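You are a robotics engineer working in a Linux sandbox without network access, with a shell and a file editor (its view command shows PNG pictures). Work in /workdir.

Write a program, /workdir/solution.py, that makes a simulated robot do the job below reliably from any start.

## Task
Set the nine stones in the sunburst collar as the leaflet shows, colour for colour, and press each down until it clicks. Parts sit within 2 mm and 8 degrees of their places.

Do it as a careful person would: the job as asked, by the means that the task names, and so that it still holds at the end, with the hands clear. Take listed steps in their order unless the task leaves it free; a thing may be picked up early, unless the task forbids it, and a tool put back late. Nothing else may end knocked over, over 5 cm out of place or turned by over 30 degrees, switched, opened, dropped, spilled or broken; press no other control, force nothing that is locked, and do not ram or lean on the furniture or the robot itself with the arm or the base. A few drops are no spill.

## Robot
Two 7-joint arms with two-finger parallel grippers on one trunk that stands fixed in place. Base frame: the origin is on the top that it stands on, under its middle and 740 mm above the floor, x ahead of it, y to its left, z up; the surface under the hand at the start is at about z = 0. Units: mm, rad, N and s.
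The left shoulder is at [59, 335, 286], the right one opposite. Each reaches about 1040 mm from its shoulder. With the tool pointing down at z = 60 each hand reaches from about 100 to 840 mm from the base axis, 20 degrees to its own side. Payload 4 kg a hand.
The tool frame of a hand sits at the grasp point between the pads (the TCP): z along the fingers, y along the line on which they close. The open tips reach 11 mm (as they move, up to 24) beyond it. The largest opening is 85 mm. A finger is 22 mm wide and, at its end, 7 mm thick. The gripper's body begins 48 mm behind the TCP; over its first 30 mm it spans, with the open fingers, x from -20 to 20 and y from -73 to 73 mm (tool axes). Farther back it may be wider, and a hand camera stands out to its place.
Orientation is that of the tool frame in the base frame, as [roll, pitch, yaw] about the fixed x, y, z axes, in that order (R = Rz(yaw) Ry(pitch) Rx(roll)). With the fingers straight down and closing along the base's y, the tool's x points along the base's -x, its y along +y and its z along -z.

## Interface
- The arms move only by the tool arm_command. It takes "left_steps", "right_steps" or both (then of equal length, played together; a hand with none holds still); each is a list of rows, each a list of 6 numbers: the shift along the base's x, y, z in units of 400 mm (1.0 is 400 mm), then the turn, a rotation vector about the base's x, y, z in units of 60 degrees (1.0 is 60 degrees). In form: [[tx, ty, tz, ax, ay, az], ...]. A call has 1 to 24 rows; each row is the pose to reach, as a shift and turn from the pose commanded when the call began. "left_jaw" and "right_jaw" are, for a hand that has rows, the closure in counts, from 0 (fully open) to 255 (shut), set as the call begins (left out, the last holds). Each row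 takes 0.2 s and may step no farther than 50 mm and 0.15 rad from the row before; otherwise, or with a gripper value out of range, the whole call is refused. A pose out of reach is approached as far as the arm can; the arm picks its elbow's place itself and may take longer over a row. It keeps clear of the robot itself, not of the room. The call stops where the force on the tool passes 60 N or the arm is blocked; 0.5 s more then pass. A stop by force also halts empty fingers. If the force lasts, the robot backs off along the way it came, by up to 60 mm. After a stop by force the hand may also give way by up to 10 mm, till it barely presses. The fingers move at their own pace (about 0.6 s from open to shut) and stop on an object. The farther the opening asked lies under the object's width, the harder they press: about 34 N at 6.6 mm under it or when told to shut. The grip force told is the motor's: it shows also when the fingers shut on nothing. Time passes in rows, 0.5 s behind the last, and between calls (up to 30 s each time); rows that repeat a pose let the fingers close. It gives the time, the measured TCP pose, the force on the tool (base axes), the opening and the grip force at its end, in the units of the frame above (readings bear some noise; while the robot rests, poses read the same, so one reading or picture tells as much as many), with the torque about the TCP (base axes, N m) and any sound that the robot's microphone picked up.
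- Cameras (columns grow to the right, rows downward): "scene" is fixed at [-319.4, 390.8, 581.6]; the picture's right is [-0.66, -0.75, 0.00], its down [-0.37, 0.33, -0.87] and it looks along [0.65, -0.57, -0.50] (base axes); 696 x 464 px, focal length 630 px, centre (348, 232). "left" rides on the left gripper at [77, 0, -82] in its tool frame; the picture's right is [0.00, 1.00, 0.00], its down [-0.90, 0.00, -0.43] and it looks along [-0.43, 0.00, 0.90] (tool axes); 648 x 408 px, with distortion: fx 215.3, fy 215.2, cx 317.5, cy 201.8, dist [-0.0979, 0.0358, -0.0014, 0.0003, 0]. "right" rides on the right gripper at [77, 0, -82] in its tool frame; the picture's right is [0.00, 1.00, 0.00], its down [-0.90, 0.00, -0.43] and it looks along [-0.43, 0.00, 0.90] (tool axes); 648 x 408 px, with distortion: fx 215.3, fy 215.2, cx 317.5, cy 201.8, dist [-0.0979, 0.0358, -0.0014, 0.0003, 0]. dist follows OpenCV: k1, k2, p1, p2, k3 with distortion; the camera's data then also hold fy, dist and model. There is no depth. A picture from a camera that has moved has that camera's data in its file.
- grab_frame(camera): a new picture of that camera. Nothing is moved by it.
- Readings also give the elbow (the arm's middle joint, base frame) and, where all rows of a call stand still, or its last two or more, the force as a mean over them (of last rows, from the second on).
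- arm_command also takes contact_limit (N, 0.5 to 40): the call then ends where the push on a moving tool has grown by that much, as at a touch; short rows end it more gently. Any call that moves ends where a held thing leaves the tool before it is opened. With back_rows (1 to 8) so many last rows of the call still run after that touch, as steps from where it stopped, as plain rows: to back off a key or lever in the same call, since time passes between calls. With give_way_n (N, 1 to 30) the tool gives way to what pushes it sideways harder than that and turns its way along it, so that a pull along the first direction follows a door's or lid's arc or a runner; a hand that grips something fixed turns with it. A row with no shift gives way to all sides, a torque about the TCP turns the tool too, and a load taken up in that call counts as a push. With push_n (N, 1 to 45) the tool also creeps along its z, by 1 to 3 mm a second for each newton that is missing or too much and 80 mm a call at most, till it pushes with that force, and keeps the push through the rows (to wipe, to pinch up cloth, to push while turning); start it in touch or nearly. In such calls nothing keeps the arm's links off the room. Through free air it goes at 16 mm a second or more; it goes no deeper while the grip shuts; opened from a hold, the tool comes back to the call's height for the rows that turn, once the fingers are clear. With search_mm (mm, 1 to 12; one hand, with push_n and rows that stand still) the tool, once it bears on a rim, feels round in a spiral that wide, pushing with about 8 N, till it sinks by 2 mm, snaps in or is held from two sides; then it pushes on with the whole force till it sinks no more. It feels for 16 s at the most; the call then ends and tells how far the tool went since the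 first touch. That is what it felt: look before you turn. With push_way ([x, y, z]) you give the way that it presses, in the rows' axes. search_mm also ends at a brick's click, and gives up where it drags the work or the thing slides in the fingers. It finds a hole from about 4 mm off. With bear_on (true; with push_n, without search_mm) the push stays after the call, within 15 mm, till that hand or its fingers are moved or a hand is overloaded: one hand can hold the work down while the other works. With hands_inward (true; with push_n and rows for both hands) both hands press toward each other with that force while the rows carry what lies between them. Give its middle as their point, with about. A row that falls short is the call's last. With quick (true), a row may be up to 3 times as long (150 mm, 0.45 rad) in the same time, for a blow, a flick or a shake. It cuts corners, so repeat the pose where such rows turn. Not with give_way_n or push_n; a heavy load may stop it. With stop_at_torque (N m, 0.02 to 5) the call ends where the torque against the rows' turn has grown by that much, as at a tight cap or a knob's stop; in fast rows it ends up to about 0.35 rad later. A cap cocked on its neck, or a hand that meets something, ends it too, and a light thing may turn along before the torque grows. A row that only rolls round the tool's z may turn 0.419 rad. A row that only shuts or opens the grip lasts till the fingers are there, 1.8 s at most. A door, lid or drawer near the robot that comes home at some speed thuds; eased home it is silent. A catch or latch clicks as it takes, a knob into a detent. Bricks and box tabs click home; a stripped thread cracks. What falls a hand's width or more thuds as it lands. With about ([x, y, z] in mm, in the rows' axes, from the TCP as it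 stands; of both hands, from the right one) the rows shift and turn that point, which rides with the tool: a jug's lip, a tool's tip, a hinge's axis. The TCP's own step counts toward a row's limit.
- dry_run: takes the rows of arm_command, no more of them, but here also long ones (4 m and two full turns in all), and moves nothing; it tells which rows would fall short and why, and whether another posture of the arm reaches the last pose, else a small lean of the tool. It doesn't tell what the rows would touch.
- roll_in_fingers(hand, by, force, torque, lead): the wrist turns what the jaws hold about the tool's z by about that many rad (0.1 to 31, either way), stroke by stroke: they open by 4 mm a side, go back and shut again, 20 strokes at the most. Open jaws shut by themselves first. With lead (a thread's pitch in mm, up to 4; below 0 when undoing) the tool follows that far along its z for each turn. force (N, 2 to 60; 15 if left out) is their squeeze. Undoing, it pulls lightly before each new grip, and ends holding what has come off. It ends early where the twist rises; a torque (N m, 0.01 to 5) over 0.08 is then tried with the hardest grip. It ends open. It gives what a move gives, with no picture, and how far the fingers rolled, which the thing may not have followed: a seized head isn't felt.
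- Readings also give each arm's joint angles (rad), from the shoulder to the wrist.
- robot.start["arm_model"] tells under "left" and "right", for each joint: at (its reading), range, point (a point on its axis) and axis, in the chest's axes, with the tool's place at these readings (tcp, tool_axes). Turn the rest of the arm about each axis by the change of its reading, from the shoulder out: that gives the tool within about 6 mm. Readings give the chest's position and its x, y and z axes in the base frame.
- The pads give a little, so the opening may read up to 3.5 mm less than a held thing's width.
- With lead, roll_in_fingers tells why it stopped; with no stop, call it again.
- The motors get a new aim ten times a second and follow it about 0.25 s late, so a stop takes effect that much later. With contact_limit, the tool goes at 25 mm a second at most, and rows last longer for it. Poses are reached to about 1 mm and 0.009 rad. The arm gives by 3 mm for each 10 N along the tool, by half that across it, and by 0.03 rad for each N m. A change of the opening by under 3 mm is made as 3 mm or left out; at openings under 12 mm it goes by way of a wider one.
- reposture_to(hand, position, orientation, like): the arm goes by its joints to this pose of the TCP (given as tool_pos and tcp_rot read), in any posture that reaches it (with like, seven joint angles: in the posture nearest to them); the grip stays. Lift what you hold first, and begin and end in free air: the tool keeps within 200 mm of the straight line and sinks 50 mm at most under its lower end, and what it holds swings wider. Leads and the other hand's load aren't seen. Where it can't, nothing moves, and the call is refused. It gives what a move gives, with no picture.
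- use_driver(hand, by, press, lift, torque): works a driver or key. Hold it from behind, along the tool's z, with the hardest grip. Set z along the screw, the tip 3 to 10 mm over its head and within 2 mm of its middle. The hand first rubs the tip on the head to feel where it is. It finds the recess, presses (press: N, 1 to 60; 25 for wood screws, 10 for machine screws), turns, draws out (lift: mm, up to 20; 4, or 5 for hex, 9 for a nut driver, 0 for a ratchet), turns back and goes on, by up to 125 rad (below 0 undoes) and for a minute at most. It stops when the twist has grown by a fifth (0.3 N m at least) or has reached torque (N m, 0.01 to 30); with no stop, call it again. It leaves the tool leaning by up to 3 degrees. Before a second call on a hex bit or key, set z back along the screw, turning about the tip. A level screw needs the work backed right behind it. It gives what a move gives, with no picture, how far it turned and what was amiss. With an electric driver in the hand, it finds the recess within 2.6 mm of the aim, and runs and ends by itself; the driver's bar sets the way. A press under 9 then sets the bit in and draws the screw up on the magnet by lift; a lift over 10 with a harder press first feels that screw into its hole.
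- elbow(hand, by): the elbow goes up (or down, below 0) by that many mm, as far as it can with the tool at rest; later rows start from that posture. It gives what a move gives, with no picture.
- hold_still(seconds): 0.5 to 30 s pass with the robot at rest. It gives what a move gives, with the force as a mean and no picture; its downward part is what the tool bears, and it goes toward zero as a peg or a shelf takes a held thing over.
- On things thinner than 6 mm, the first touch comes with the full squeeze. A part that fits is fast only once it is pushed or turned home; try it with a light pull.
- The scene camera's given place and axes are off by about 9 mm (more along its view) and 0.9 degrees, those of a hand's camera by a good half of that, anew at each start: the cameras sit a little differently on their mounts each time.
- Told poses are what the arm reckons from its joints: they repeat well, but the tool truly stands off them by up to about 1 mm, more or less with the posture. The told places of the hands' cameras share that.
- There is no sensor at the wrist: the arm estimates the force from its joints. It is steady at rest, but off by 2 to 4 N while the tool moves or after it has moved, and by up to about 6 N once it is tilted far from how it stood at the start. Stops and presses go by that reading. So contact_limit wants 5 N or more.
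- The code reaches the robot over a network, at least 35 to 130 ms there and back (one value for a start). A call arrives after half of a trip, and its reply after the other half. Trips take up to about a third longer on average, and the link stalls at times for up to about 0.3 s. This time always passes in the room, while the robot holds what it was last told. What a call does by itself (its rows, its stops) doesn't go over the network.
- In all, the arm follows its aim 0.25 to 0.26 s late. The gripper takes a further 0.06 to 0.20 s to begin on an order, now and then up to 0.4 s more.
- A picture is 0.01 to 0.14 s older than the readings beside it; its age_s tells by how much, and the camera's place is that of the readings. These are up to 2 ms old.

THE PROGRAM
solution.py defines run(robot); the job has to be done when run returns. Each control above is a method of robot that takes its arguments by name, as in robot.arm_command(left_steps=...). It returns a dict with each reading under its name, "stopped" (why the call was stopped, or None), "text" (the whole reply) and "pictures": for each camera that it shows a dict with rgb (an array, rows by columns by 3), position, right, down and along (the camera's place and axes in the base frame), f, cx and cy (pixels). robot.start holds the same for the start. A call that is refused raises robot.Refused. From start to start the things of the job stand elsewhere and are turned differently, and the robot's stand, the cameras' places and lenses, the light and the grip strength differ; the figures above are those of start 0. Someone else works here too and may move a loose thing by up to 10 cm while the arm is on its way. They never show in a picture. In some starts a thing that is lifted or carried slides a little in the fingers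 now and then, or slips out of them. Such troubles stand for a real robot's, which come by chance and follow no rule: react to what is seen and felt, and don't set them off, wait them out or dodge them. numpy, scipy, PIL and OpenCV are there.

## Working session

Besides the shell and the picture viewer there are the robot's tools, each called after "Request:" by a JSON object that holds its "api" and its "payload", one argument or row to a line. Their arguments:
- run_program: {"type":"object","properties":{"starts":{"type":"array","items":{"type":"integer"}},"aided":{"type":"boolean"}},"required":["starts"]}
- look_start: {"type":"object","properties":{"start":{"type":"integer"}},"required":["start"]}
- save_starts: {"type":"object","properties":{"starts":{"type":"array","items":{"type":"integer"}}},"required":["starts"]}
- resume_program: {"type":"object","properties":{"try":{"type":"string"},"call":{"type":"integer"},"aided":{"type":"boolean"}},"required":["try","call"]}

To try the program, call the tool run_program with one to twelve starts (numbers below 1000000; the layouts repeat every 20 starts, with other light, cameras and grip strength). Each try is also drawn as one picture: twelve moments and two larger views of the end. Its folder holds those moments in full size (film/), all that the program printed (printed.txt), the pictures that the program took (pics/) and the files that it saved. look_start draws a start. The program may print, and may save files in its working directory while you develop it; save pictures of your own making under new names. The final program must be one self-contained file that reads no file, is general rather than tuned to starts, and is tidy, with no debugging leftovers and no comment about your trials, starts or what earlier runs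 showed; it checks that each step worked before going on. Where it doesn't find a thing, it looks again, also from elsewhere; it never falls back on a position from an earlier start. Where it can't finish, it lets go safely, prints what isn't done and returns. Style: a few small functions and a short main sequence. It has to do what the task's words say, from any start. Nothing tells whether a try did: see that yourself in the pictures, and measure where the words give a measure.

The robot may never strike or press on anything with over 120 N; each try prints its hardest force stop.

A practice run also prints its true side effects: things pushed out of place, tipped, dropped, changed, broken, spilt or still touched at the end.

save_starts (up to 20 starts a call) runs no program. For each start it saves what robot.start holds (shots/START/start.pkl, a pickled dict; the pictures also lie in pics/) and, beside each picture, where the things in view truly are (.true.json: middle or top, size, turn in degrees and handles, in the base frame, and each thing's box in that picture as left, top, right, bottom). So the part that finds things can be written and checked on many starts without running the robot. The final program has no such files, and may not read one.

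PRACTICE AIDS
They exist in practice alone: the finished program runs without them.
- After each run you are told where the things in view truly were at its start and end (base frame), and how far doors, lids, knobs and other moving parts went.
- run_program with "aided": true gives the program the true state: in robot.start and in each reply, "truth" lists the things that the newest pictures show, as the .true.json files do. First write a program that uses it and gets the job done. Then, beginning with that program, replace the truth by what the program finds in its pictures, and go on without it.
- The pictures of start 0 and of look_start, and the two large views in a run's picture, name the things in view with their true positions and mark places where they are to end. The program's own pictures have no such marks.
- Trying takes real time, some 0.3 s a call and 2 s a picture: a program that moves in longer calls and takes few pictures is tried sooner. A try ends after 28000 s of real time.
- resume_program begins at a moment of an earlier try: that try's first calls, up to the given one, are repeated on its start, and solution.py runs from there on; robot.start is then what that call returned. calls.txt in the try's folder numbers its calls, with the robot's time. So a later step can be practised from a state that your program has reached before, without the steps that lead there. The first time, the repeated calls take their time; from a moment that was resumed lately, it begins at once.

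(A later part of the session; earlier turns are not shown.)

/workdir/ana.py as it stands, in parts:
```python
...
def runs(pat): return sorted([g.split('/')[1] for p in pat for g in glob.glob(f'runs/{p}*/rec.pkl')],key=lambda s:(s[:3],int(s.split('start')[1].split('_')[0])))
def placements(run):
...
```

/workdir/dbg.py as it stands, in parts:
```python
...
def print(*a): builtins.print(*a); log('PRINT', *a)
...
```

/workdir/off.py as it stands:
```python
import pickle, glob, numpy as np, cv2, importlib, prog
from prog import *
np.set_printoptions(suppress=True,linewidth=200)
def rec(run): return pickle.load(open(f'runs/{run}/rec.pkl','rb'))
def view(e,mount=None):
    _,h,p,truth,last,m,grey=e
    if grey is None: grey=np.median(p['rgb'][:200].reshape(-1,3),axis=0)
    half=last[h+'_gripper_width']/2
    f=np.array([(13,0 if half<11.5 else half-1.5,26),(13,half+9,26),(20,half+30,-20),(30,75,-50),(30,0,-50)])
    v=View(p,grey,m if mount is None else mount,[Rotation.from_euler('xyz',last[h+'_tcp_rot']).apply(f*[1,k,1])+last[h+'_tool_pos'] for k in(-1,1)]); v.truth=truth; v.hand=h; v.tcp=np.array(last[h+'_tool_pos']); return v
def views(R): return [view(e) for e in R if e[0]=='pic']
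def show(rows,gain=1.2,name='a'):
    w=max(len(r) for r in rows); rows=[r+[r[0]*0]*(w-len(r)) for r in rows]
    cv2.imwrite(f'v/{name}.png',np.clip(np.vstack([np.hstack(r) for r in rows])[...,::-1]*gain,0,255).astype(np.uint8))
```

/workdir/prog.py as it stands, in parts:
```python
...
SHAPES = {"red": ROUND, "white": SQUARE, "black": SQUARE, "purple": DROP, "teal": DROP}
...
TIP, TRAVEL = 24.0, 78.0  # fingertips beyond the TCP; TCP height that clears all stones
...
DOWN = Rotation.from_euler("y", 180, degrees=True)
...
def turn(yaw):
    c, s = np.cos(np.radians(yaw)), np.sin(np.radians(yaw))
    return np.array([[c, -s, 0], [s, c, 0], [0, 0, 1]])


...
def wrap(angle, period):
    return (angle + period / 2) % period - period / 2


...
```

Request:
{"api": "run_program", "payload": {
  "starts": [20,22,26,27,28,30,31,33],
  "aided": true
}}

```text
start 20: the program ran to its end; ended at 720 s after 431 calls; force stops 0; side effects: none; picture: runs/014_start20/film.png
truly, at the start (base frame, mm): round stone middle [365.0, 140.0, 10.0], turned -96.0 degrees; square stone middle [296.0, -271.0, 10.0], turned -115.0 degrees; square stone middle [272.0, 104.0, 10.0], turned -39.0 degrees; square stone middle [196.0, -275.0, 10.0], turned -79.0 degrees; drop stone middle [195.0, -226.0, 10.0], turned -104.0 degrees; drop stone middle [302.0, 169.0, 10.0], turned -73.0 degrees; drop stone middle [245.0, -221.0, 10.0], turned -59.0 degrees; drop stone middle [247.0, -272.0, 10.0], turned -64.0 degrees; drop stone middle [255.0, 152.0, 10.0], turned -48.0 degrees; collar leaflet middle [590.0, -22.0, 133.0], turned -80.0 degrees; sunburst collar middle [311.0, -55.0, 27.0], turned -90.0 degrees; spare stone middle [297.0, -220.0, 10.0], turned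 -68.0 degrees; spare stone middle [319.0, 122.0, 10.0], turned -84.0 degrees; stone tray middle [310.0, 145.0, 5.0], turned -69.0 degrees; stone tray middle [245.0, -248.0, 5.0], turned -88.0 degrees; spare bead middle [365.0, -381.0, 11.0], turned -90.0 degrees
truly, at the end (base frame, mm): round stone middle [345.0, -56.0, 33.0], turned -90.0 degrees; square stone middle [327.0, -84.0, 33.0], turned -91.0 degrees; square stone middle [311.0, -56.0, 33.0], turned -1.0 degrees; square stone middle [327.0, -27.0, 33.0], turned 1.0 degrees; drop stone middle [326.0, -116.0, 33.0], turned -91.0 degrees; drop stone middle [296.0, -92.0, 34.0], turned -90.0 degrees; drop stone middle [284.0, -56.0, 33.0], turned -93.0 degrees; drop stone middle [296.0, -19.0, 33.0], turned -91.0 degrees; drop stone middle [327.0, 4.0, 33.0], turned -91.0 degrees; charm bar middle [310.0, -542.0, 94.0], turned -90.0 degrees; sunburst collar middle [311.0, -56.0, 27.0], turned -90.0 degrees; barrel bead middle [265.0, -429.0, 10.0], turned -90.0 degrees; spare stone middle [319.0, 122.0, 10.0], turned -84.0 degrees; spare bead middle [315.0, -429.0, 10.0], turned -90.0 degrees; drum bead middle [265.0, -381.0, 12.0], turned -90.0 degrees; bead tray middle [315.0, -405.0, 5.0], turned -90.0 degrees
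Setback: the purple stone isn't held squarely
Setback: no purple stone was found
Setback: no purple stone was found
Setback: no purple stone was found
Setback: no purple stone was found
Setback: no purple stone was found
Setback: the teal stone isn't where it was seen
Setback: the teal stone doesn't find its seat
Not done: the purple stone at (-15.45, -36.75) of the collar.

start 22: the program ran to its end; ended at 329 s after 223 calls; force stops 0; side effects: none; picture: runs/014_start22/film.png
truly, at the start (base frame, mm): round stone middle [361.0, 125.0, 10.0], turned -129.0 degrees; square stone middle [382.0, -262.0, 10.0], turned -106.0 degrees; square stone middle [263.0, 145.0, 10.0], turned -72.0 degrees; square stone middle [283.0, -281.0, 10.0], turned -70.0 degrees; drop stone middle [275.0, -233.0, 10.0], turned -95.0 degrees; drop stone middle [323.0, 183.0, 10.0], turned -106.0 degrees; drop stone middle [324.0, -221.0, 10.0], turned -51.0 degrees; drop stone middle [333.0, -270.0, 10.0], turned -55.0 degrees; drop stone middle [274.0, 195.0, 10.0], turned -81.0 degrees; collar leaflet middle [572.0, 38.0, 133.0], turned -94.0 degrees; spare stone middle [312.0, 135.0, 10.0], turned -117.0 degrees; spare stone middle [375.0, -212.0, 10.0], turned -59.0 degrees; stone tray middle [317.0, 159.0, 5.0], turned -102.0 degrees; spare bead middle [365.0, -381.0, 11.0], turned -90.0 degrees; stone tray middle [328.0, -247.0, 5.0], turned -79.0 degrees; ring bead middle [365.0, -429.0, 8.0], turned -90.0 degrees
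truly, at the end (base frame, mm): round stone middle [345.0, -56.0, 33.0], turned -119.0 degrees; square stone middle [327.0, -84.0, 33.0], turned -90.0 degrees; square stone middle [311.0, -55.0, 33.0], turned -90.0 degrees; square stone middle [327.0, -27.0, 33.0], turned -90.0 degrees; drop stone middle [285.0, -55.0, 33.0], turned -91.0 degrees; drop stone middle [296.0, -92.0, 33.0], turned -89.0 degrees; drop stone middle [326.0, -116.0, 33.0], turned -93.0 degrees; drop stone middle [296.0, -19.0, 33.0], turned -91.0 degrees; drop stone middle [327.0, 5.0, 33.0], turned -89.0 degrees; charm bar middle [310.0, -542.0, 94.0], turned -90.0 degrees; sunburst collar middle [311.0, -55.0, 27.0], turned -90.0 degrees; barrel bead middle [265.0, -429.0, 10.0], turned -90.0 degrees; spare bead middle [315.0, -429.0, 10.0], turned -90.0 degrees; spare stone middle [312.0, 135.0, 10.0], turned -117.0 degrees; collar leaflet middle [572.0, 38.0, 133.0], turned -94.0 degrees; drum bead middle [265.0, -381.0, 12.0], turned -90.0 degrees

start 26: the program ran to its end; ended at 472 s after 334 calls; force stops 0; side effects: none; picture: runs/014_start26/film.png
truly, at the start (base frame, mm): round stone middle [364.0, 201.0, 10.0], turned -104.0 degrees; square stone middle [364.0, -214.0, 10.0], turned -118.0 degrees; square stone middle [267.0, 178.0, 10.0], turned -46.0 degrees; square stone middle [264.0, -213.0, 10.0], turned -82.0 degrees; drop stone middle [266.0, -164.0, 10.0], turned -107.0 degrees; drop stone middle [305.0, 238.0, 10.0], turned -80.0 degrees; drop stone middle [316.0, -162.0, 10.0], turned -62.0 degrees; drop stone middle [315.0, -212.0, 10.0], turned -67.0 degrees; drop stone middle [256.0, 228.0, 10.0], turned -56.0 degrees; collar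 leaflet middle [580.0, -42.0, 133.0], turned -87.0 degrees; spare stone middle [368.0, -163.0, 10.0], turned -71.0 degrees; sunburst collar middle [311.0, -5.0, 27.0], turned -90.0 degrees; stone tray middle [314.0, -189.0, 5.0], turned -91.0 degrees; spare bead middle [365.0, -331.0, 11.0], turned -90.0 degrees; ribbed bead middle [315.0, -331.0, 8.0], turned -90.0 degrees; stone tray middle [310.0, 214.0, 5.0], turned -76.0 degrees
truly, at the end (base frame, mm): round stone middle [345.0, -6.0, 33.0], turned -92.0 degrees; square stone middle [326.0, -34.0, 33.0], turned -90.0 degrees; square stone middle [311.0, -6.0, 33.0], turned -91.0 degrees; square stone middle [326.0, 23.0, 33.0], turned -91.0 degrees; drop stone middle [284.0, -5.0, 33.0], turned -88.0 degrees; drop stone middle [295.0, -42.0, 33.0], turned -90.0 degrees; drop stone middle [326.0, -66.0, 33.0], turned -93.0 degrees; drop stone middle [296.0, 31.0, 33.0], turned -91.0 degrees; drop stone middle [326.0, 54.0, 33.0], turned -91.0 degrees; charm bar middle [310.0, -492.0, 94.0], turned -90.0 degrees; sunburst collar middle [311.0, -6.0, 27.0], turned -90.0 degrees; barrel bead middle [265.0, -379.0, 10.0], turned -90.0 degrees; collar leaflet middle [580.0, -42.0, 133.0], turned -87.0 degrees; spare bead middle [315.0, -379.0, 10.0], turned -90.0 degrees; spare stone middle [368.0, -165.0, 10.0], turned -71.0 degrees; barrel bead middle [315.0, -601.0, 10.0], turned -90.0 degrees
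Setback: the purple stone has moved
Setback: the purple stone is stuck on the rim and is taken out again
Setback: the purple stone is stuck on the rim and is taken out again

start 27: the program ran to its end; ended at 398 s after 271 calls; force stops 0; side effects: none; picture: runs/014_start27/film.png
truly, at the start (base frame, mm): round stone middle [234.0, 92.0, 10.0], turned -117.0 degrees; square stone middle [289.0, -275.0, 10.0], turned -135.0 degrees; square stone middle [134.0, 91.0, 10.0], turned -59.0 degrees; square stone middle [194.0, -244.0, 10.0], turned -99.0 degrees; drop stone middle [210.0, -198.0, 10.0], turned -124.0 degrees; drop stone middle [184.0, 141.0, 10.0], turned -93.0 degrees; drop stone middle [258.0, -211.0, 10.0], turned -80.0 degrees; drop stone middle [243.0, -259.0, 10.0], turned -84.0 degrees; drop stone middle [134.0, 142.0, 10.0], turned -69.0 degrees; collar leaflet middle [498.0, -91.0, 133.0], turned -90.0 degrees; charm leaflet middle [509.0, -540.0, 133.0], turned -90.0 degrees; spare stone middle [308.0, -228.0, 10.0], turned -88.0 degrees; spare bead middle [315.0, -381.0, 11.0], turned -90.0 degrees; ring bead middle [315.0, -429.0, 8.0], turned -90.0 degrees; ribbed bead middle [265.0, -381.0, 8.0], turned -90.0 degrees; stone tray middle [249.0, -236.0, 5.0], turned -108.0 degrees
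truly, at the end (base frame, mm): round stone middle [295.0, -55.0, 33.0], turned -121.0 degrees; square stone middle [276.0, -83.0, 33.0], turned 91.0 degrees; square stone middle [261.0, -55.0, 33.0], turned -91.0 degrees; square stone middle [276.0, -26.0, 33.0], turned -90.0 degrees; drop stone middle [234.0, -55.0, 33.0], turned -89.0 degrees; drop stone middle [245.0, -91.0, 33.0], turned -88.0 degrees; drop stone middle [276.0, -115.0, 33.0], turned -91.0 degrees; drop stone middle [246.0, -18.0, 33.0], turned -90.0 degrees; drop stone middle [277.0, 5.0, 33.0], turned -91.0 degrees; charm bar middle [260.0, -542.0, 94.0], turned -90.0 degrees; collar leaflet middle [498.0, -91.0, 133.0], turned -90.0 degrees; sunburst collar middle [261.0, -55.0, 27.0], turned -90.0 degrees; spare bead middle [265.0, -429.0, 10.0], turned -90.0 degrees; barrel bead middle [215.0, -429.0, 10.0], turned -90.0 degrees; ring bead middle [315.0, -429.0, 8.0], turned -90.0 degrees; bead tray middle [265.0, -405.0, 5.0], turned -90.0 degrees
Setback: the black stone has moved
Setback: the black stone has moved

start 28: the program ran to its end; ended at 324 s after 235 calls; force stops 0; side effects: none; picture: runs/014_start28/film.png
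truly, at the start (base frame, mm): round stone middle [358.0, 138.0, 10.0], turned -121.0 degrees; square stone middle [306.0, -201.0, 10.0], turned -114.0 degrees; square stone middle [258.0, 145.0, 10.0], turned -64.0 degrees; square stone middle [206.0, -206.0, 10.0], turned -78.0 degrees; drop stone middle [205.0, -157.0, 10.0], turned -103.0 degrees; drop stone middle [312.0, 191.0, 10.0], turned -98.0 degrees; drop stone middle [255.0, -152.0, 10.0], turned -59.0 degrees; drop stone middle [257.0, -202.0, 10.0], turned -63.0 degrees; drop stone middle [262.0, 196.0, 10.0], turned -73.0 degrees; collar leaflet middle [540.0, 56.0, 133.0], turned -93.0 degrees; spare stone middle [307.0, -150.0, 10.0], turned -67.0 degrees; sunburst collar middle [261.0, -5.0, 27.0], turned -90.0 degrees; stone tray middle [309.0, 166.0, 5.0], turned -94.0 degrees; spare stone middle [308.0, 141.0, 10.0], turned -109.0 degrees; stone tray middle [255.0, -178.0, 5.0], turned -87.0 degrees; spare bead middle [315.0, -331.0, 11.0], turned -90.0 degrees
truly, at the end (base frame, mm): round stone middle [295.0, -6.0, 33.0], turned -119.0 degrees; square stone middle [277.0, -34.0, 33.0], turned -89.0 degrees; square stone middle [261.0, -6.0, 33.0], turned -90.0 degrees; square stone middle [277.0, 23.0, 33.0], turned -90.0 degrees; drop stone middle [234.0, -5.0, 33.0], turned -89.0 degrees; drop stone middle [246.0, -42.0, 33.0], turned -89.0 degrees; drop stone middle [276.0, -66.0, 33.0], turned -92.0 degrees; drop stone middle [246.0, 31.0, 33.0], turned -93.0 degrees; drop stone middle [277.0, 54.0, 33.0], turned -92.0 degrees; charm bar middle [260.0, -492.0, 94.0], turned -90.0 degrees; sunburst collar middle [261.0, -6.0, 27.0], turned -90.0 degrees; collar leaflet middle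 [540.0, 56.0, 133.0], turned -93.0 degrees; spare stone middle [308.0, 142.0, 10.0], turned -109.0 degrees; spare bead middle [265.0, -379.0, 10.0], turned -90.0 degrees; barrel bead middle [215.0, -379.0, 10.0], turned -90.0 degrees; spare stone middle [307.0, -151.0, 10.0], turned -67.0 degrees

start 30: the program ran to its end; ended at 314 s after 220 calls; force stops 0; side effects: none; picture: runs/014_start30/film.png
truly, at the start (base frame, mm): round stone middle [315.0, 254.0, 10.0], turned -106.0 degrees; square stone middle [374.0, -165.0, 10.0], turned -115.0 degrees; square stone middle [217.0, 234.0, 10.0], turned -48.0 degrees; square stone middle [274.0, -168.0, 10.0], turned -79.0 degrees; drop stone middle [273.0, -119.0, 10.0], turned -104.0 degrees; drop stone middle [257.0, 293.0, 10.0], turned -82.0 degrees; drop stone middle [323.0, -115.0, 10.0], turned -60.0 degrees; drop stone middle [324.0, -166.0, 10.0], turned -64.0 degrees; drop stone middle [208.0, 285.0, 10.0], turned -58.0 degrees; collar leaflet middle [565.0, 25.0, 133.0], turned -80.0 degrees; sunburst collar middle [311.0, 45.0, 27.0], turned -90.0 degrees; spare stone middle [375.0, -114.0, 10.0], turned -68.0 degrees; stone tray middle [323.0, -142.0, 5.0], turned -88.0 degrees; spare bead middle [365.0, -281.0, 11.0], turned -90.0 degrees; ribbed bead middle [315.0, -281.0, 8.0], turned -90.0 degrees; drum bead middle [265.0, -281.0, 12.0], turned -90.0 degrees
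truly, at the end (base frame, mm): round stone middle [345.0, 44.0, 33.0], turned -92.0 degrees; square stone middle [326.0, 16.0, 33.0], turned -90.0 degrees; square stone middle [311.0, 45.0, 33.0], turned -91.0 degrees; square stone middle [327.0, 73.0, 33.0], turned -90.0 degrees; drop stone middle [284.0, 45.0, 33.0], turned -89.0 degrees; drop stone middle [295.0, 8.0, 33.0], turned -91.0 degrees; drop stone middle [326.0, -16.0, 33.0], turned -93.0 degrees; drop stone middle [296.0, 82.0, 33.0], turned -92.0 degrees; drop stone middle [327.0, 105.0, 33.0], turned -91.0 degrees; charm bar middle [310.0, -442.0, 94.0], turned -90.0 degrees; sunburst collar middle [311.0, 45.0, 27.0], turned -91.0 degrees; spare stone middle [375.0, -115.0, 10.0], turned -68.0 degrees; collar leaflet middle [565.0, 25.0, 133.0], turned -80.0 degrees; barrel bead middle [315.0, -551.0, 10.0], turned -90.0 degrees; stone tray middle [323.0, -143.0, 5.0], turned -88.0 degrees; bead tray middle [315.0, -575.0, 5.0], turned -90.0 degrees

start 31: the program ran to its end; ended at 321 s after 226 calls; force stops 0; side effects: none; picture: runs/014_start31/film.png
truly, at the start (base frame, mm): round stone middle [289.0, 168.0, 10.0], turned -85.0 degrees; square stone middle [382.0, -211.0, 10.0], turned -110.0 degrees; square stone middle [204.0, 115.0, 10.0], turned -28.0 degrees; square stone middle [282.0, -223.0, 10.0], turned -74.0 degrees; drop stone middle [278.0, -174.0, 10.0], turned -99.0 degrees; drop stone middle [221.0, 185.0, 10.0], turned -62.0 degrees; drop stone middle [327.0, -166.0, 10.0], turned -55.0 degrees; drop stone middle [333.0, -216.0, 10.0], turned -59.0 degrees; drop stone middle [178.0, 159.0, 10.0], turned -37.0 degrees; spare stone middle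 [379.0, -160.0, 10.0], turned -63.0 degrees; collar leaflet middle [546.0, 50.0, 133.0], turned -93.0 degrees; stone tray middle [329.0, -192.0, 5.0], turned -83.0 degrees; sunburst collar middle [311.0, -5.0, 27.0], turned -90.0 degrees; spare stone middle [246.0, 142.0, 10.0], turned -73.0 degrees; spare bead middle [365.0, -331.0, 11.0], turned -90.0 degrees; stone tray middle [233.0, 163.0, 5.0], turned -58.0 degrees
truly, at the end (base frame, mm): round stone middle [345.0, -5.0, 33.0], turned -89.0 degrees; square stone middle [327.0, -34.0, 33.0], turned -89.0 degrees; square stone middle [311.0, -5.0, 33.0], turned 0.0 degrees; square stone middle [327.0, 23.0, 33.0], turned -89.0 degrees; drop stone middle [284.0, -6.0, 33.0], turned -90.0 degrees; drop stone middle [296.0, -42.0, 33.0], turned -91.0 degrees; drop stone middle [327.0, -66.0, 33.0], turned -92.0 degrees; drop stone middle [296.0, 31.0, 33.0], turned -91.0 degrees; drop stone middle [326.0, 55.0, 33.0], turned -90.0 degrees; charm bar middle [310.0, -492.0, 94.0], turned -90.0 degrees; sunburst collar middle [311.0, -5.0, 27.0], turned -90.0 degrees; collar leaflet middle [546.0, 50.0, 133.0], turned -93.0 degrees; barrel bead middle [265.0, -379.0, 10.0], turned -90.0 degrees; spare bead middle [315.0, -379.0, 10.0], turned -90.0 degrees; spare stone middle [246.0, 142.0, 10.0], turned -73.0 degrees; spare stone middle [379.0, -161.0, 10.0], turned -63.0 degrees

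start 33: the program ran to its end; ended at 658 s after 486 calls; force stops 0; side effects: none; picture: runs/014_start33/film.png
truly, at the start (base frame, mm): round stone middle [311.0, 265.0, 10.0], turned -106.0 degrees; square stone middle [203.0, -155.0, 10.0], turned -114.0 degrees; square stone middle [213.0, 246.0, 10.0], turned -49.0 degrees; square stone middle [103.0, -161.0, 10.0], turned -78.0 degrees; drop stone middle [101.0, -111.0, 10.0], turned -103.0 degrees; drop stone middle [253.0, 305.0, 10.0], turned -82.0 degrees; drop stone middle [151.0, -106.0, 10.0], turned -58.0 degrees; drop stone middle [154.0, -157.0, 10.0], turned -63.0 degrees; drop stone middle [204.0, 296.0, 10.0], turned -58.0 degrees; collar leaflet middle [493.0, 118.0, 133.0], turned -89.0 degrees; sunburst collar middle [261.0, 45.0, 27.0], turned -90.0 degrees; spare stone middle [203.0, -104.0, 10.0], turned -67.0 degrees; spare stone middle [262.0, 256.0, 10.0], turned -94.0 degrees; stone tray middle [257.0, 280.0, 5.0], turned -79.0 degrees; polishing cloth middle [159.0, 703.0, 16.0], its own corners [[74.0, 737.0, 1.0], [54.0, 655.0, 2.0], [224.0, 705.0, 1.0], [195.0, 828.0, 1.0]], 32% lying open; stone tray middle [151.0, -133.0, 5.0], turned -87.0 degrees
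truly, at the end (base frame, mm): round stone middle [295.0, 44.0, 33.0], turned -92.0 degrees; square stone middle [276.0, 16.0, 33.0], turned -90.0 degrees; square stone middle [261.0, 45.0, 33.0], turned -91.0 degrees; square stone middle [276.0, 73.0, 33.0], turned -90.0 degrees; drop stone middle [234.0, 45.0, 33.0], turned -90.0 degrees; drop stone middle [245.0, 8.0, 33.0], turned -89.0 degrees; drop stone middle [275.0, -16.0, 33.0], turned -93.0 degrees; drop stone middle [246.0, 82.0, 33.0], turned -89.0 degrees; drop stone middle [276.0, 105.0, 33.0], turned -91.0 degrees; charm bar middle [260.0, -442.0, 94.0], turned -90.0 degrees; sunburst collar middle [261.0, 45.0, 27.0], turned -90.0 degrees; collar leaflet middle [493.0, 118.0, 133.0], turned -89.0 degrees; barrel bead middle [265.0, -551.0, 10.0], turned -90.0 degrees; bead tray middle [265.0, -575.0, 5.0], turned -90.0 degrees; spare stone middle [203.0, -105.0, 10.0], turned -67.0 degrees; charm leaflet middle [509.0, -440.0, 133.0], turned -90.0 degrees
Setback: the red stone has moved
Setback: stopped in row 1 (left hand): the held thing left the tool; the commanded pose is now the measured one
Setback: the black stone doesn't find its seat
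Setback: the black stone has moved
Setback: the black stone doesn't find its seat
Setback: the black stone doesn't find its seat
Setback: the black stone doesn't find its seat
Not done: the black stone at (15.3, 28.5) of the collar.
```

```bash
cd /workdir; python ana.py 014 | grep -v PRINT; echo; grep -n -B16 -A3 "PRINT Setback: the purple stone isn't held" runs/014_start20/log.txt | cut -c1-170
```

```text
014_start20 r4.6(-3.2|-4.3*) w4.5(-2.7|-4.6*) b4.4(-2.8|-4.3*) b4.6(-3.1|-4.8*) p4.3(-2.5|-3.3,4.0*) p4.6(4.8|) t4.6(-0.9,-1.3,-0.6,-0.9,-0.9,-0.7,-0.8,-0.9,-0.8,-26.8|) t3.8(-2.6|-4.0*) t4.8(-2.6|-4.9*) t4.5(-3.0|-4.7*)
014_start22 r3.9(-2.5|-3.8*) w4.7(-2.7|-4.8*) b4.4(-3.2|-4.5*) b4.4(-3.1|-4.5*) p3.2(-2.6|-2.7,4.9*) p4.8(-2.9|-5.0*) t4.5(-3.2|-4.5*) t3.9(-2.7|-4.1*) t4.2(-2.6|-4.0*)
014_start26 r4.7(-3.2|-5.2*) w5.0(-3.3|-5.3*) b4.5(-3.4|-4.9*) b4.8(-3.5|-5.1*) p4.0(-3.1|-4.3*) p4.6(-1.4,-1.1,-1.7,-1.7,-1.0,-0.7,-1.8,-4.6,-25.9|-4.5,6.0,4.6) p4.8(-1.4,-1.9,-5.8,-27.0|-4.6,6.5,6.3) p4.1(-2.9|-4.4*) t4.2(-3.1|-4.5*) t3.3(-1.5,-1.7,-2.3|-3.4,4.8*) t4.7(-2.8|-4.8*)
014_start27 r4.4(-2.8|-3.9*) w4.3(-3.1|-4.3*) b4.6(-2.7|-4.9*) b4.6(-2.9|-4.8*) p4.9(-3.2|-5.0*) p4.5(-3.0|-4.7*) t4.3(-3.0|-4.7*) t3.7(-3.1|-2.8,4.7*) t4.4(-0.9,-3.3|-4.6*)
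014_start28 r4.6(-2.9|-5.2*) w4.5(-3.5|-4.7*) b4.7(-3.3|-5.0*) b4.8(-3.2|-5.1*) p4.2(-3.2|-4.7*) p3.8(-3.0|-4.3*) t4.6(-3.4|-4.9*) t4.3(-3.2|-4.9*) t3.2(-3.2|-3.3,4.9*)
014_start30 r5.0(-3.4|-4.7*) w4.8(-3.4|-4.7*) b4.6(-3.3|-4.7*) b4.5(-3.0|-4.4*) p4.9(-3.4|-5.1*) p4.2(-3.0|-4.2*) t4.6(-3.4|-4.3*) t4.3(-3.3|-4.6*) t4.9(-3.1|-4.7*)
014_start31 r4.5(-3.3|-4.4*) w4.4(-2.8|-4.1*) b4.6(-3.5|-4.8*) b3.8(-2.6|-4.0*) p4.6(-3.1|-4.6*) p3.8(-3.1|-3.2,4.3*) t4.4(-3.1|-4.6*) t4.8(-3.2|-4.6*) t4.2(-3.0|-4.5*)

200-155 r t 225.9 [302.5, 169.4, 27.7] yaw 17.8 w 26.9 0.1 F [-2.1, -0.7, 0.9] 7  TOUCH row 16 
201-# fit_stone (view27 (purple [302.54 169.07 3.30 17.87])) -> ((purple [302.85 169.12 3.30 17.67]) 33.68)
202-156 r t 226.7 [303.0, 169.5, 32.4] yaw 17.8 w 26.9 0.1 F [-0.8, -0.4, -1.6]  
203-157 pic 28
204-# fit_stone (view28 (purple [302.85 169.12 3.30 17.67])) -> ((purple [302.75 169.55 3.30 15.35]) 14.79)
205-158 r t 227.9 [302.9, 169.5, 32.3] yaw 17.8 w 15.7 37.2 F [-1.0, -0.4, -1.6]  255
206-159 r t 229.1 [302.4, 169.4, 78.3] yaw 17.8 w 15.7 36.9 F [-1.6, -1.4, -0.1]  
207-# pick (right (purple [302.43 168.75 4.00 21.27]) 21.27) -> ([302.90 169.50 32.30 17.80] -0.17 -0.13 4.60)
208-160 r t 231.0 [321.3, -92.3, 78.4] yaw -0.1 w 15.7 36.8 F [-1.2, -0.5, 1.4]  
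209-161 pic 29
210-# fit_collar (view29 [311.71 -55.11 30.00 -0.20] ((purple -15.45 -36.75) (teal 15.05 60.25) (teal -26.85 0) (teal 15.05 -60 -> [311.85 -55.02 30.00 -0.28]
211-162 r t 231.9 [297.5, -91.7, 71.7] yaw 0.0 w 15.7 37.1 F [0.0, -0.8, 2.1]  
212-163 r t 232.7 [296.2, -91.2, 61.7] yaw -0.1 w 12.0 2.6 F [-0.6, -1.4, 1.7]  
213-164 r t 233.4 [296.1, -91.0, 63.8] yaw -0.1 w 0.0 26.9 F [-0.2, -1.3, 2.6] 7  TOUCH row 1 (
214-165 r t 234.2 [296.3, -91.0, 63.6] yaw 0.0 w 0.0 26.9 F [-0.5, -0.5, 6.8]  
215-# feel_in SETBACK the purple stone isn't held squarely
216:PRINT Setback: the purple stone isn't held squarely
217-166 r t 235.0 [296.2, -91.1, 77.2] yaw -0.1 w 0.0 30.0 F [-0.7, -1.8, 1.4]   stopped in row 1 (right hand): the held thing left the tool;
218-# put_back SETBACK stopped in row 1 (right hand): the held thing left the tool; the commanded pose is now the measured one
219-167 r t 237.0 [391.7, 124.5, 180.1] yaw -0.1 w 26.9 0.1 F [-0.8, -1.2, 0.6]  174Traceback (most recent call last):
  File "/workdir/ana.py", line 18, in <module>
    P=placements(run); L=open(f'runs/{run}/log.txt').read()
  File "/workdir/ana.py", line 14, in placements
    if e[0] in('press_home','put_back'): cur['done']=e[0]
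                                         ~~~^^^^^^^^
TypeError: 'NoneType' object does not support item assignment
```

```bash
cd /workdir; grep -n -B14 -A3 "PRINT Setback: stopped" runs/014_start33/log.txt | cut -c1-200; echo; grep -n -B32 -A3 -m1 "PRINT Setback: the purple stone is stuck" runs/014_start26/log.txt | cut -c1-170
```

```text
165-125 l t 187.2 [276.7, 72.1, 62.3] yaw -0.1 w 14.1 22.0 F [0.0, 0.1, -0.9]  
166-126 l t 188.8 [276.1, 72.6, 60.4] yaw -0.1 w 14.1 21.6 F [0.1, -0.3, -1.1] 7  TOUCH row 5 (
167-127 l t 189.6 [276.3, 72.4, 62.5] yaw -0.1 w 14.1 21.9 F [-0.4, -1.2, -1.9]  
168-128 l t 190.5 [277.2, 75.7, 62.4] yaw -0.1 w 14.1 21.7 F [-0.7, -1.3, -1.1]  
169-129 l t 192.1 [277.6, 75.2, 61.2] yaw -0.1 w 14.1 21.8 F [-0.8, -1.6, 0.0] 7  TOUCH row 5 (
170-130 l t 192.9 [277.6, 75.3, 62.1] yaw -0.1 w 14.1 21.9 F [-0.3, -1.0, -1.0]  
171-131 l t 193.7 [274.8, 71.7, 62.2] yaw -0.1 w 14.1 22.0 F [-0.1, -0.4, -1.0]  
172-132 l t 195.4 [275.1, 72.6, 59.0] yaw -0.1 w 14.1 21.8 F [0.6, 0.3, 0.0] 7  TOUCH row 5 (
173-133 l t 196.2 [274.1, 71.4, 62.4] yaw -0.2 w 14.1 22.2 F [0.6, 0.2, -1.2]  
174-134 l t 197.1 [274.6, 75.6, 61.8] yaw -0.1 w 14.1 22.0 F [0.0, -1.0, -0.4]  
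175-135 l t 198.6 [274.9, 75.3, 61.2] yaw -0.1 w 14.1 21.6 F [-0.2, -0.9, 0.6] 7  TOUCH row 5 (
176-136 l t 199.4 [274.9, 75.4, 62.3] yaw -0.1 w 14.1 21.4 F [-0.5, -0.7, -0.1]  
177-137 l t 200.2 [277.8, 71.9, 62.8] yaw -0.1 w 0.0 12.1 F [-0.4, -0.4, 1.6]   heard: snap stopped in row 1 (left hand): the held thing left the tool; 
178-# feel_in SETBACK stopped in row 1 (left hand): the held thing left the tool; the commanded pose is now the measured one
179:PRINT Setback: stopped in row 1 (left hand): the held thing left the tool; the commanded pose is now the measured one
180-138 l t 201.0 [277.4, 71.9, 77.6] yaw -0.1 w 0.0 16.8 F [-0.5, -0.7, -0.8]  
181-139 l t 202.1 [277.4, 71.8, 77.4] yaw -0.1 w 8.0 0.0 F [-0.6, -0.7, -0.6]  234
182-140 l t 202.9 [277.9, 71.4, 77.8] yaw -0.1 w 8.0 0.0 F [-0.6, -0.6, -0.6]  

230-173 r t 248.3 [296.8, -41.9, 61.6] yaw -1.1 w 15.7 25.9 F [1.2, -1.7, -1.0]  
231-174 r t 250.4 [297.1, -40.6, 58.0] yaw -1.1 w 15.7 25.5 F [-0.3, -1.7, 0.8] 7  TOUCH row 8 (
232-175 r t 251.2 [296.5, -41.1, 62.1] yaw -1.1 w 15.7 25.9 F [1.1, -1.4, -0.3]  
233-176 r t 251.9 [294.3, -40.5, 61.7] yaw -1.1 w 15.7 25.8 F [1.3, -1.0, 1.0]  
234-177 r t 254.2 [293.9, -40.6, 57.4] yaw -1.1 w 15.7 25.9 F [0.5, -3.5, 0.8] 7  TOUCH row 9 (
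235-178 r t 255.0 [293.6, -40.6, 62.7] yaw -1.0 w 15.7 25.6 F [1.4, -1.4, -1.7]  
236-179 r t 255.8 [294.9, -39.7, 62.5] yaw -1.1 w 15.7 25.8 F [0.7, -1.8, -1.1]  
237-180 r t 258.1 [294.8, -40.7, 57.4] yaw -1.1 w 15.7 25.9 F [0.3, -2.9, 0.8] 7  TOUCH row 9 (
238-181 r t 258.8 [295.8, -39.0, 61.8] yaw -1.0 w 15.7 26.4 F [1.2, -1.5, -1.2]  
239-182 r t 259.6 [295.0, -42.3, 61.7] yaw -1.1 w 15.7 25.6 F [0.9, -1.6, -0.9]  
240-183 r t 261.9 [295.2, -42.1, 58.1] yaw -1.0 w 15.7 25.7 F [0.1, -2.4, -0.7] 7  TOUCH row 9 (
241-184 r t 262.6 [295.5, -42.3, 62.6] yaw -1.0 w 15.7 25.6 F [0.8, -1.6, -1.4]  
242-185 r t 263.4 [296.8, -39.2, 62.6] yaw -1.0 w 15.7 25.6 F [0.9, -1.9, -1.5]  
243-186 r t 265.4 [296.5, -39.7, 58.4] yaw -1.1 w 15.7 25.5 F [0.7, -1.8, 0.1] 7  TOUCH row 7 (
244-187 r t 266.1 [296.3, -39.4, 61.8] yaw -1.0 w 15.7 25.4 F [1.0, -1.7, -0.4]  
245-188 r t 266.9 [293.8, -42.1, 63.0] yaw -1.0 w 15.7 26.0 F [1.6, -0.9, -0.4]  
246-189 r t 269.0 [293.9, -41.9, 57.3] yaw -1.1 w 15.7 25.4 F [1.2, -1.9, 0.8] 7  TOUCH row 8 (
247-# feel_in (right (purple -15.45 -36.75) ((purple -15.45 -36.75) (teal 15.05 60.25) (teal -26.85 0) (teal 15.05 -60.25))) -> None
248-190 r t 273.0 [294.1, -41.6, 54.6] yaw -1.0 w 15.7 25.3 F [1.6, -2.5, 3.5] 28  TOUCH row 17 
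249-191 r t 274.2 [294.1, -41.3, 54.7] yaw -1.0 w 23.2 0.1 F [1.1, -1.6, 3.3]  186
250-192 r t 275.0 [293.6, -42.4, 77.5] yaw -1.0 w 23.5 0.1 F [1.8, -0.4, -0.7]  
251-193 r t 276.2 [295.6, -41.5, 68.3] yaw -1.0 w 0.0 21.1 F [1.6, -1.5, 0.2]  255
252-194 r t 279.5 [295.1, -39.0, 65.1] yaw -0.8 w 0.0 21.3 F [0.7, -0.6, 3.5] 30  TOUCH row 13 
253-195 r t 280.2 [295.5, -41.2, 76.8] yaw -0.9 w 0.0 20.8 F [1.5, -1.1, -0.7]  
254-196 r t 281.1 [295.3, -41.7, 67.8] yaw -0.9 w 0.0 21.3 F [1.1, -2.5, -1.1]  255
255-197 r t 284.8 [295.4, -39.3, 63.7] yaw -0.7 w 0.0 16.0 F [1.5, -0.9, 0.3] 40  TOUCH row 15 
256-198 r t 285.5 [295.3, -41.2, 78.6] yaw -1.2 w 0.0 20.6 F [1.5, -1.9, 0.2]  
257-199 r t 286.3 [294.2, -41.9, 71.9] yaw -1.2 w 22.9 0.0 F [2.3, -0.8, 0.6]  186
258-200 r t 290.0 [293.8, -41.6, 54.5] yaw -1.2 w 23.2 0.5 F [1.3, -2.2, 0.7] 7  TOUCH row 16 
259-201 r t 290.8 [294.1, -41.5, 56.8] yaw -1.2 w 22.9 0.0 F [0.1, -1.3, -0.8]  
260-202 r t 291.9 [294.2, -41.4, 56.7] yaw -1.2 w 15.7 25.4 F [-0.2, -1.5, -0.9]  255
261-# press_home SETBACK the purple stone is stuck on the rim and is taken out again
262:PRINT Setback: the purple stone is stuck on the rim and is taken out again
263-203 r t 292.7 [293.6, -41.7, 78.4] yaw -1.3 w 15.7 26.1 F [1.3, -1.0, -1.3]  
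264-204 r t 294.8 [359.0, 218.0, 77.7] yaw 9.4 w 15.7 25.6 F [1.3, -2.4, 0.0]  
265-205 r t 296.3 [359.2, 217.2, 46.8] yaw 9.4 w 15.7 25.7 F [0.0, -0.9, 0.1]  
```

```bash
cd /workdir; sed -i "s/        if e\[0\] in('press_home','put_back'): cur/        if cur and e[0] in('press_home','put_back'): cur/" ana.py; python ana.py 014_start33 | head -1; sed -n 135,166p runs/014_start33/log.txt | cut -c1-170; echo; grep -n -A14 -m1 "PRINT Setback: the purple stone has moved" runs/014_start26/log.txt | cut -c1-170;  grep -n "pick (right (purple" runs/014_start26/log.txt | cut -c1-170
cat > tr.py <<'E'
from off import *
import sys
R=rec(sys.argv[1]); V=views(R); last={}
for i,v in enumerate(V):
    for k,t in enumerate(t for t in v.truth or [] if t['name'].endswith('stone')):
        if int(sys.argv[2])<=i<=int(sys.argv[3]) and np.linalg.norm(np.array(t['centre'][:2])-v.tcp[:2])<float(sys.argv[4] if len(sys.argv)>4 else 12): print(i,v.tcp,t['name'],t['centre'],t['yaw']+90,t['tilt'])
E
python tr.py 014_start26 27 40
```

```text
014_start33 r4.6(-2.9|-4.9*) w4.3(-2.9|-4.3*) b4.9(-1.1,1.2,-0.9,-0.8,1.0,1.8,-0.4,1.8|) b4.8(7.1,4.7,4.7,4.7,4.8,4.6,4.7,4.6,4.6,-29.8|) b4.8(7.2,4.0,4.0,4.0,4.1,3.9,4.0,3.9,3.9,-30.5|) b4.0(7.6,3.8,3.9,3.4,3.7,3.5,3.6,3.5,3.7,-30.3|) b4.7(7.4,3.8,3.6,3.7,3.5,3.6,3.6,3.6,3.5,-29.2|) b4.6(-3.4|-4.9*) p4.9(-1.4,-1.5,-0.6,-2.0|-4.9,3.0*) p4.7(-2.8|-4.7*) t4.3(-2.9|-4.4*) t4.2(-3.0|-4.5*) t4.5(-3.1|-4.7*)
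99 l t 156.7 [329.8, 0.9, 300.9] yaw 0.4 w 27.3 0.1 F [-1.1, -0.2, -0.8]  
101 l t 159.2 [107.9, -159.1, 77.9] yaw 8.8 w 27.3 0.0 F [0.3, -1.0, 0.1]  174
102 pic 21
# fit_stone (view21 (black [102.02 -160.51 4.00 0.000]) True) -> ((black [102.75 -160.44 4.00 10.21]) 53.83)
# approach (left (black [108.41 -159.96 4.00 8.56]) 8.56) -> ((black [102.75 -160.44 4.00 10.21]) 10.21 view21)
104 l t 161.2 [102.8, -160.6, 44.5] yaw 10.2 w 27.3 0.0 F [-0.8, 0.3, 1.0]  
105 l t 165.0 [102.6, -161.2, 27.7] yaw 10.2 w 27.3 0.1 F [-1.5, 0.1, 1.5] 7  TOUCH row 16 
# fit_stone (view21 (black [102.75 -160.44 3.20 10.21])) -> ((black [103.20 -160.38 3.20 10.01]) 54.24)
106 l t 165.9 [103.1, -160.3, 32.3] yaw 10.2 w 27.3 0.0 F [-0.6, -0.2, -0.7]  
107 pic 22
# fit_stone (view22 (black [103.20 -160.38 3.20 10.01])) -> ((black [103.78 -160.46 3.20 13.78]) 29.74)
108 l t 167.3 [102.9, -160.7, 32.6] yaw 10.2 w 14.1 21.6 F [-0.8, -0.7, 0.0]  255
109 l t 168.3 [102.5, -160.1, 78.0] yaw 10.3 w 14.1 21.9 F [-0.7, -0.5, -1.3]  
# pick (left (black [108.41 -159.96 4.00 8.56]) 8.56) -> ([102.90 -160.70 32.60 10.23] 0.35 -0.23 4.90)
110 l t 170.5 [302.2, 73.5, 78.0] yaw -0.3 w 14.1 22.0 F [-0.6, -1.7, 0.1]  
111 pic 23
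# fit_collar (view23 [261.88 45.14 30.00 -0.19] ((black 15.30 28.50) (black 15.30 -28.50) (purple -15.45 36.75) (purple -15 -> [261.09 45.29 30.00 -0.13]
112 l t 171.6 [275.7, 73.8, 72.0] yaw -0.1 w 14.1 21.8 F [1.0, -1.6, -1.0]  
113 l t 172.6 [275.5, 74.1, 61.9] yaw -0.2 w 14.1 21.9 F [-0.6, -0.3, 0.1]  
114 l t 174.9 [276.3, 73.5, 58.3] yaw -0.1 w 14.1 21.7 F [-0.4, -0.5, 0.7] 7  TOUCH row 9 (
115 l t 175.8 [275.7, 73.9, 62.5] yaw -0.1 w 14.1 21.7 F [-0.6, -0.7, -0.8]  
116 l t 176.6 [277.7, 73.7, 62.2] yaw -0.1 w 14.1 21.5 F [-0.9, -0.5, -0.3]  
117 l t 178.2 [277.7, 73.5, 60.6] yaw -0.1 w 14.1 21.6 F [-0.8, -0.4, 0.7] 7  TOUCH row 5 (
118 l t 179.0 [277.6, 73.6, 62.0] yaw -0.1 w 14.1 21.9 F [-0.9, -0.6, 0.2]  
119 l t 179.8 [274.8, 73.4, 63.0] yaw -0.1 w 14.1 21.8 F [0.1, -0.7, 0.1]  
120 l t 181.9 [275.4, 73.2, 58.5] yaw -0.1 w 14.1 21.7 F [0.3, -0.8, 1.4] 7  TOUCH row 7 (
121 l t 182.7 [274.5, 74.0, 62.1] yaw -0.1 w 14.1 22.0 F [-0.2, -0.6, 0.3]  
122 l t 183.5 [276.1, 74.8, 62.5] yaw -0.2 w 14.1 21.7 F [-0.3, -1.3, 0.1]  
123 l t 185.4 [276.0, 74.1, 58.6] yaw -0.2 w 14.1 21.6 F [-1.0, -0.5, 1.3] 7  TOUCH row 6 (
124 l t 186.2 [276.2, 74.8, 61.5] yaw -0.1 w 14.1 22.3 F [-0.7, -0.6, -0.1]  
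125 l t 187.2 [276.7, 72.1, 62.3] yaw -0.1 w 14.1 22.0 F [0.0, 0.1, -0.9]  
126 l t 188.8 [276.1, 72.6, 60.4] yaw -0.1 w 14.1 21.6 F [0.1, -0.3, -1.1] 7  TOUCH row 5 (

201:PRINT Setback: the purple stone has moved
202-153 r t 228.2 [305.6, 239.4, 31.3] yaw 10.2 w 33.9 0.0 F [1.1, -2.3, 0.1]  152
203-154 r t 229.1 [304.6, 239.0, 77.3] yaw 10.2 w 33.9 0.0 F [0.9, -1.3, -1.3]  
204-# put_back (right) -> None
205-155 r t 230.6 [391.7, 175.5, 179.8] yaw 0.2 w 27.3 0.1 F [1.3, -2.1, 0.2]  174
206-156 pic 29
207-# fit_stone (view29 (purple [357.32 217.55 4.00 0.000]) True) -> ((purple [355.45 217.02 4.00 -162.66]) 36.19)
208-# fit_stone (view29 (teal [254.87 228.99 4.00 0.000]) True) -> ((teal [256.62 229.53 4.00 40.00]) 35.22)
209-# survey (right 80 180) -> ((purple [355.45 217.02 4.00 -162.66]) (teal [256.62 229.53 4.00 40.00]) (spare [315.62 190.97 4.00 0.000]))
210-158 r t 232.7 [355.7, 217.6, 77.5] yaw 17.5 w 27.3 0.0 F [0.5, -2.2, -0.7]  174
211-159 pic 30
212-# fit_stone (view30 (purple [356.93 217.53 4.00 0.000]) True) -> ((purple [358.65 217.69 4.00 9.52]) 27.91)
213-# approach (right (purple [355.45 217.02 4.00 -162.66]) 17.34) -> ((purple [358.65 217.69 4.00 9.52]) 9.52 view30)
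214-161 r t 233.8 [358.6, 218.9, 46.2] yaw 9.4 w 27.3 0.1 F [0.2, -2.1, -0.6]  
215-162 r t 237.6 [358.5, 217.9, 27.8] yaw 9.4 w 26.7 0.1 F [0.0, -2.0, 0.8] 7  TOUCH row 16 
222:# pick (right (purple [355.45 217.02 4.00 -162.66]) 17.34) -> ([358.70 217.80 32.40 9.43] 0.27 0.84 4.60)
287:# pick (right (purple [360.77 218.92 4.00 9.91]) 9.91) -> ([360.00 218.60 32.30 9.37] 0.19 0.44 4.80)
337:# pick (right (purple [362.29 217.53 4.00 -21.44]) -21.44) -> ([361.70 218.00 31.90 -19.51] 0.38 -0.79 4.10)
27 [305.3 239.9  78.6] drop stone [305.0, 239.0, 10.0] 10.0 0
30 [355.7 217.6  77.5] drop stone [359.0, 217.0, 10.0] 10.0 0
31 [358.7 217.8  32.4] drop stone [359.0, 218.0, 10.0] 10.0 0
32 [320.1 -41.3  78.4] square stone [327.0, -34.0, 33.0] 0.0 0
32 [320.1 -41.3  78.4] drop stone [321.0, -43.0, 56.0] -20.0 1
34 [361.1 219.1  77.1] drop stone [360.0, 218.0, 10.0] 10.0 0
35 [360.  218.7  32.4] drop stone [361.0, 219.0, 10.0] 10.0 0
36 [320.7 -41.1  77.8] square stone [326.0, -34.0, 33.0] 0.0 0
36 [320.7 -41.1  77.8] drop stone [322.0, -41.0, 56.0] 8.0 0
38 [362.  217.2  77.2] drop stone [362.0, 217.0, 10.0] -19.0 0
39 [361.7 218.1  32. ] drop stone [362.0, 217.0, 10.0] -19.0 0
40 [320.6 -41.4  78.7] square stone [326.0, -33.0, 33.0] 0.0 0
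40 [320.6 -41.4  78.7] drop stone [321.0, -42.0, 57.0] 1.0 0
```

```bash
cd /workdir; cat > inhand.py <<'E'
from off import *
from ana import runs, placements
import sys
for run in runs(sys.argv[1:]):
    out=[]
    for p in placements(run):
        if 'pic' not in p: out.append('--'); continue
        v=view(p['pic']); h=p['hand']; last=p['pic'][4]
        yaw=(Rotation.from_euler('xyz',last[h+'_tcp_rot'])*DOWN.inv()).as_euler('ZYX',degrees=True)[0]
        T=[t for t in v.truth or [] if t['name'].endswith('stone') and t['centre'][2]>42]
        if not T: out.append('none'); continue
        t=T[0]; d=(np.array(t['centre'])-v.tcp)@turn(yaw)
        dz=d[2]+TIP+p['grip'][3]-6
        tw=wrap(t['yaw']+90-yaw,min(180,SHAPES[p['colour']].symmetry))
        bad=abs(d[0]-p['grip'][1])>1.8 or abs(dz)>2 or abs(tw)>4.5 or t['tilt']>2
        out.append('%s[dx%.1f dy%.1f dz%.1f tw%.0f ti%d w%.1f]'%(p['colour'][0],d[0]-p['grip'][1],d[1],dz,tw,t['tilt'],last[h+'_gripper_width']) if bad else '.')
    print(run,'F',[e[3][e[1]+'_grip_force'] for e in rec(run) if e[0]=='move' and 5<e[3][e[1]+'_gripper_width']<21 and e[3][e[1]+'_grip_force']>5][:1],*out)
E
python inhand.py 012 013 014; python tr.py 014_start20 29 29; python tr.py 014_start33 23 23
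```

```text
012_start3 F [26.1] . . . . . . . . .
013_start0 F []
013_start1 F [25.9] r[dx0.9 dy0.9 dz0.7 tw10 ti0 w20.1] . . b[dx-2.6 dy-0.5 dz1.2 tw1 ti1 w14.1] . .
013_start2 F []
013_start4 F [30.7] r[dx-2.1 dy-0.1 dz0.2 tw4 ti0 w20.0] w[dx-2.0 dy-0.5 dz0.6 tw-0 ti0 w14.0] . . . . . . .
013_start5 F [37.2] . . . . p[dx-1.8 dy-0.8 dz0.2 tw-1 ti0 w15.6] . . . .
013_start9 F [26.4] . . . . . . . . .
013_start10 F []
013_start12 F [43.0] r[dx-0.3 dy-0.1 dz0.3 tw-14 ti0 w20.4] . . . . . . . .
014_start20 F [36.9] . . . . . . . . . .
014_start22 F [34.3] . . . . . . . t[dx1.8 dy-0.4 dz-0.2 tw-1 ti0 w15.6] .
014_start26 F [26.1] . . . . . p[dx0.7 dy-1.7 dz0.2 tw-19 ti1 w15.7] p[dx1.1 dy0.1 dz1.0 tw8 ti0 w15.7] . . t[dx0.3 dy0.6 dz0.2 tw16 ti1 w15.7] .
014_start27 F [34.2] . . . . . . . . .
014_start28 F [29.3] . . . . . . . . .
014_start30 F [41.0] . . . . . . . . .
014_start31 F [40.5] . . . . . . . . .
014_start33 F [21.9] . . b[dx-0.6 dy0.5 dz-2.1 tw0 ti1 w14.1] . . . . . p[dx-1.1 dy-1.1 dz0.8 tw-16 ti1 w15.5] . . . .
29 [321.3 -92.3  78.4] square stone [327.0, -84.0, 33.0] -1.0 0
29 [321.3 -92.3  78.4] drop stone [321.0, -92.0, 57.0] 0.0 0
23 [302.2  73.5  78. ] square stone [302.0, 74.0, 53.0] 0.0 1
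```

```bash
cd /workdir; for r in runs/01[234]*; do grep -B1 -H "heard" $r/log.txt | grep -B1 "heard" | awk '/heard/ && !/TOUCH/ {print prev; print} {prev=$0}' | cut -c1-190; done; grep -h "heard" runs/01[234]*/log.txt | sed 's/.*heard/heard/' | cut -c1-14 | sort | uniq -c
```

```text
runs/013_start4/log.txt-117 l t 164.4 [275.7, -82.6, 53.7] yaw -0.2 w 14.0 30.4 F [-0.7, 1.6, 2.0] 28  TOUCH row 16 
runs/013_start4/log.txt:118 l t 166.6 [276.3, -81.0, 53.7] yaw -0.2 w 20.7 0.1 F [-0.4, 1.0, 0.4]  192 heard: snap
runs/013_start5/log.txt-136 l t 194.9 [327.2, -33.2, 54.4] yaw -0.1 w 14.0 36.6 F [-0.3, -0.4, 2.3] 28  TOUCH row 15 
runs/013_start5/log.txt:137 l t 195.9 [327.2, -33.2, 54.2] yaw -0.1 w 20.8 0.0 F [0.3, -0.9, 1.1]  192 heard: snap
runs/014_start33/log.txt-136 l t 199.4 [274.9, 75.4, 62.3] yaw -0.1 w 14.1 21.4 F [-0.5, -0.7, -0.1]  
runs/014_start33/log.txt:137 l t 200.2 [277.8, 71.9, 62.8] yaw -0.1 w 0.0 12.1 F [-0.4, -0.4, 1.6]   heard: snap stopped in row 1 (left hand): the held thing left the tool; 
      2 heard: snap
    117 heard: snap TO
      1 heard: snap st
```

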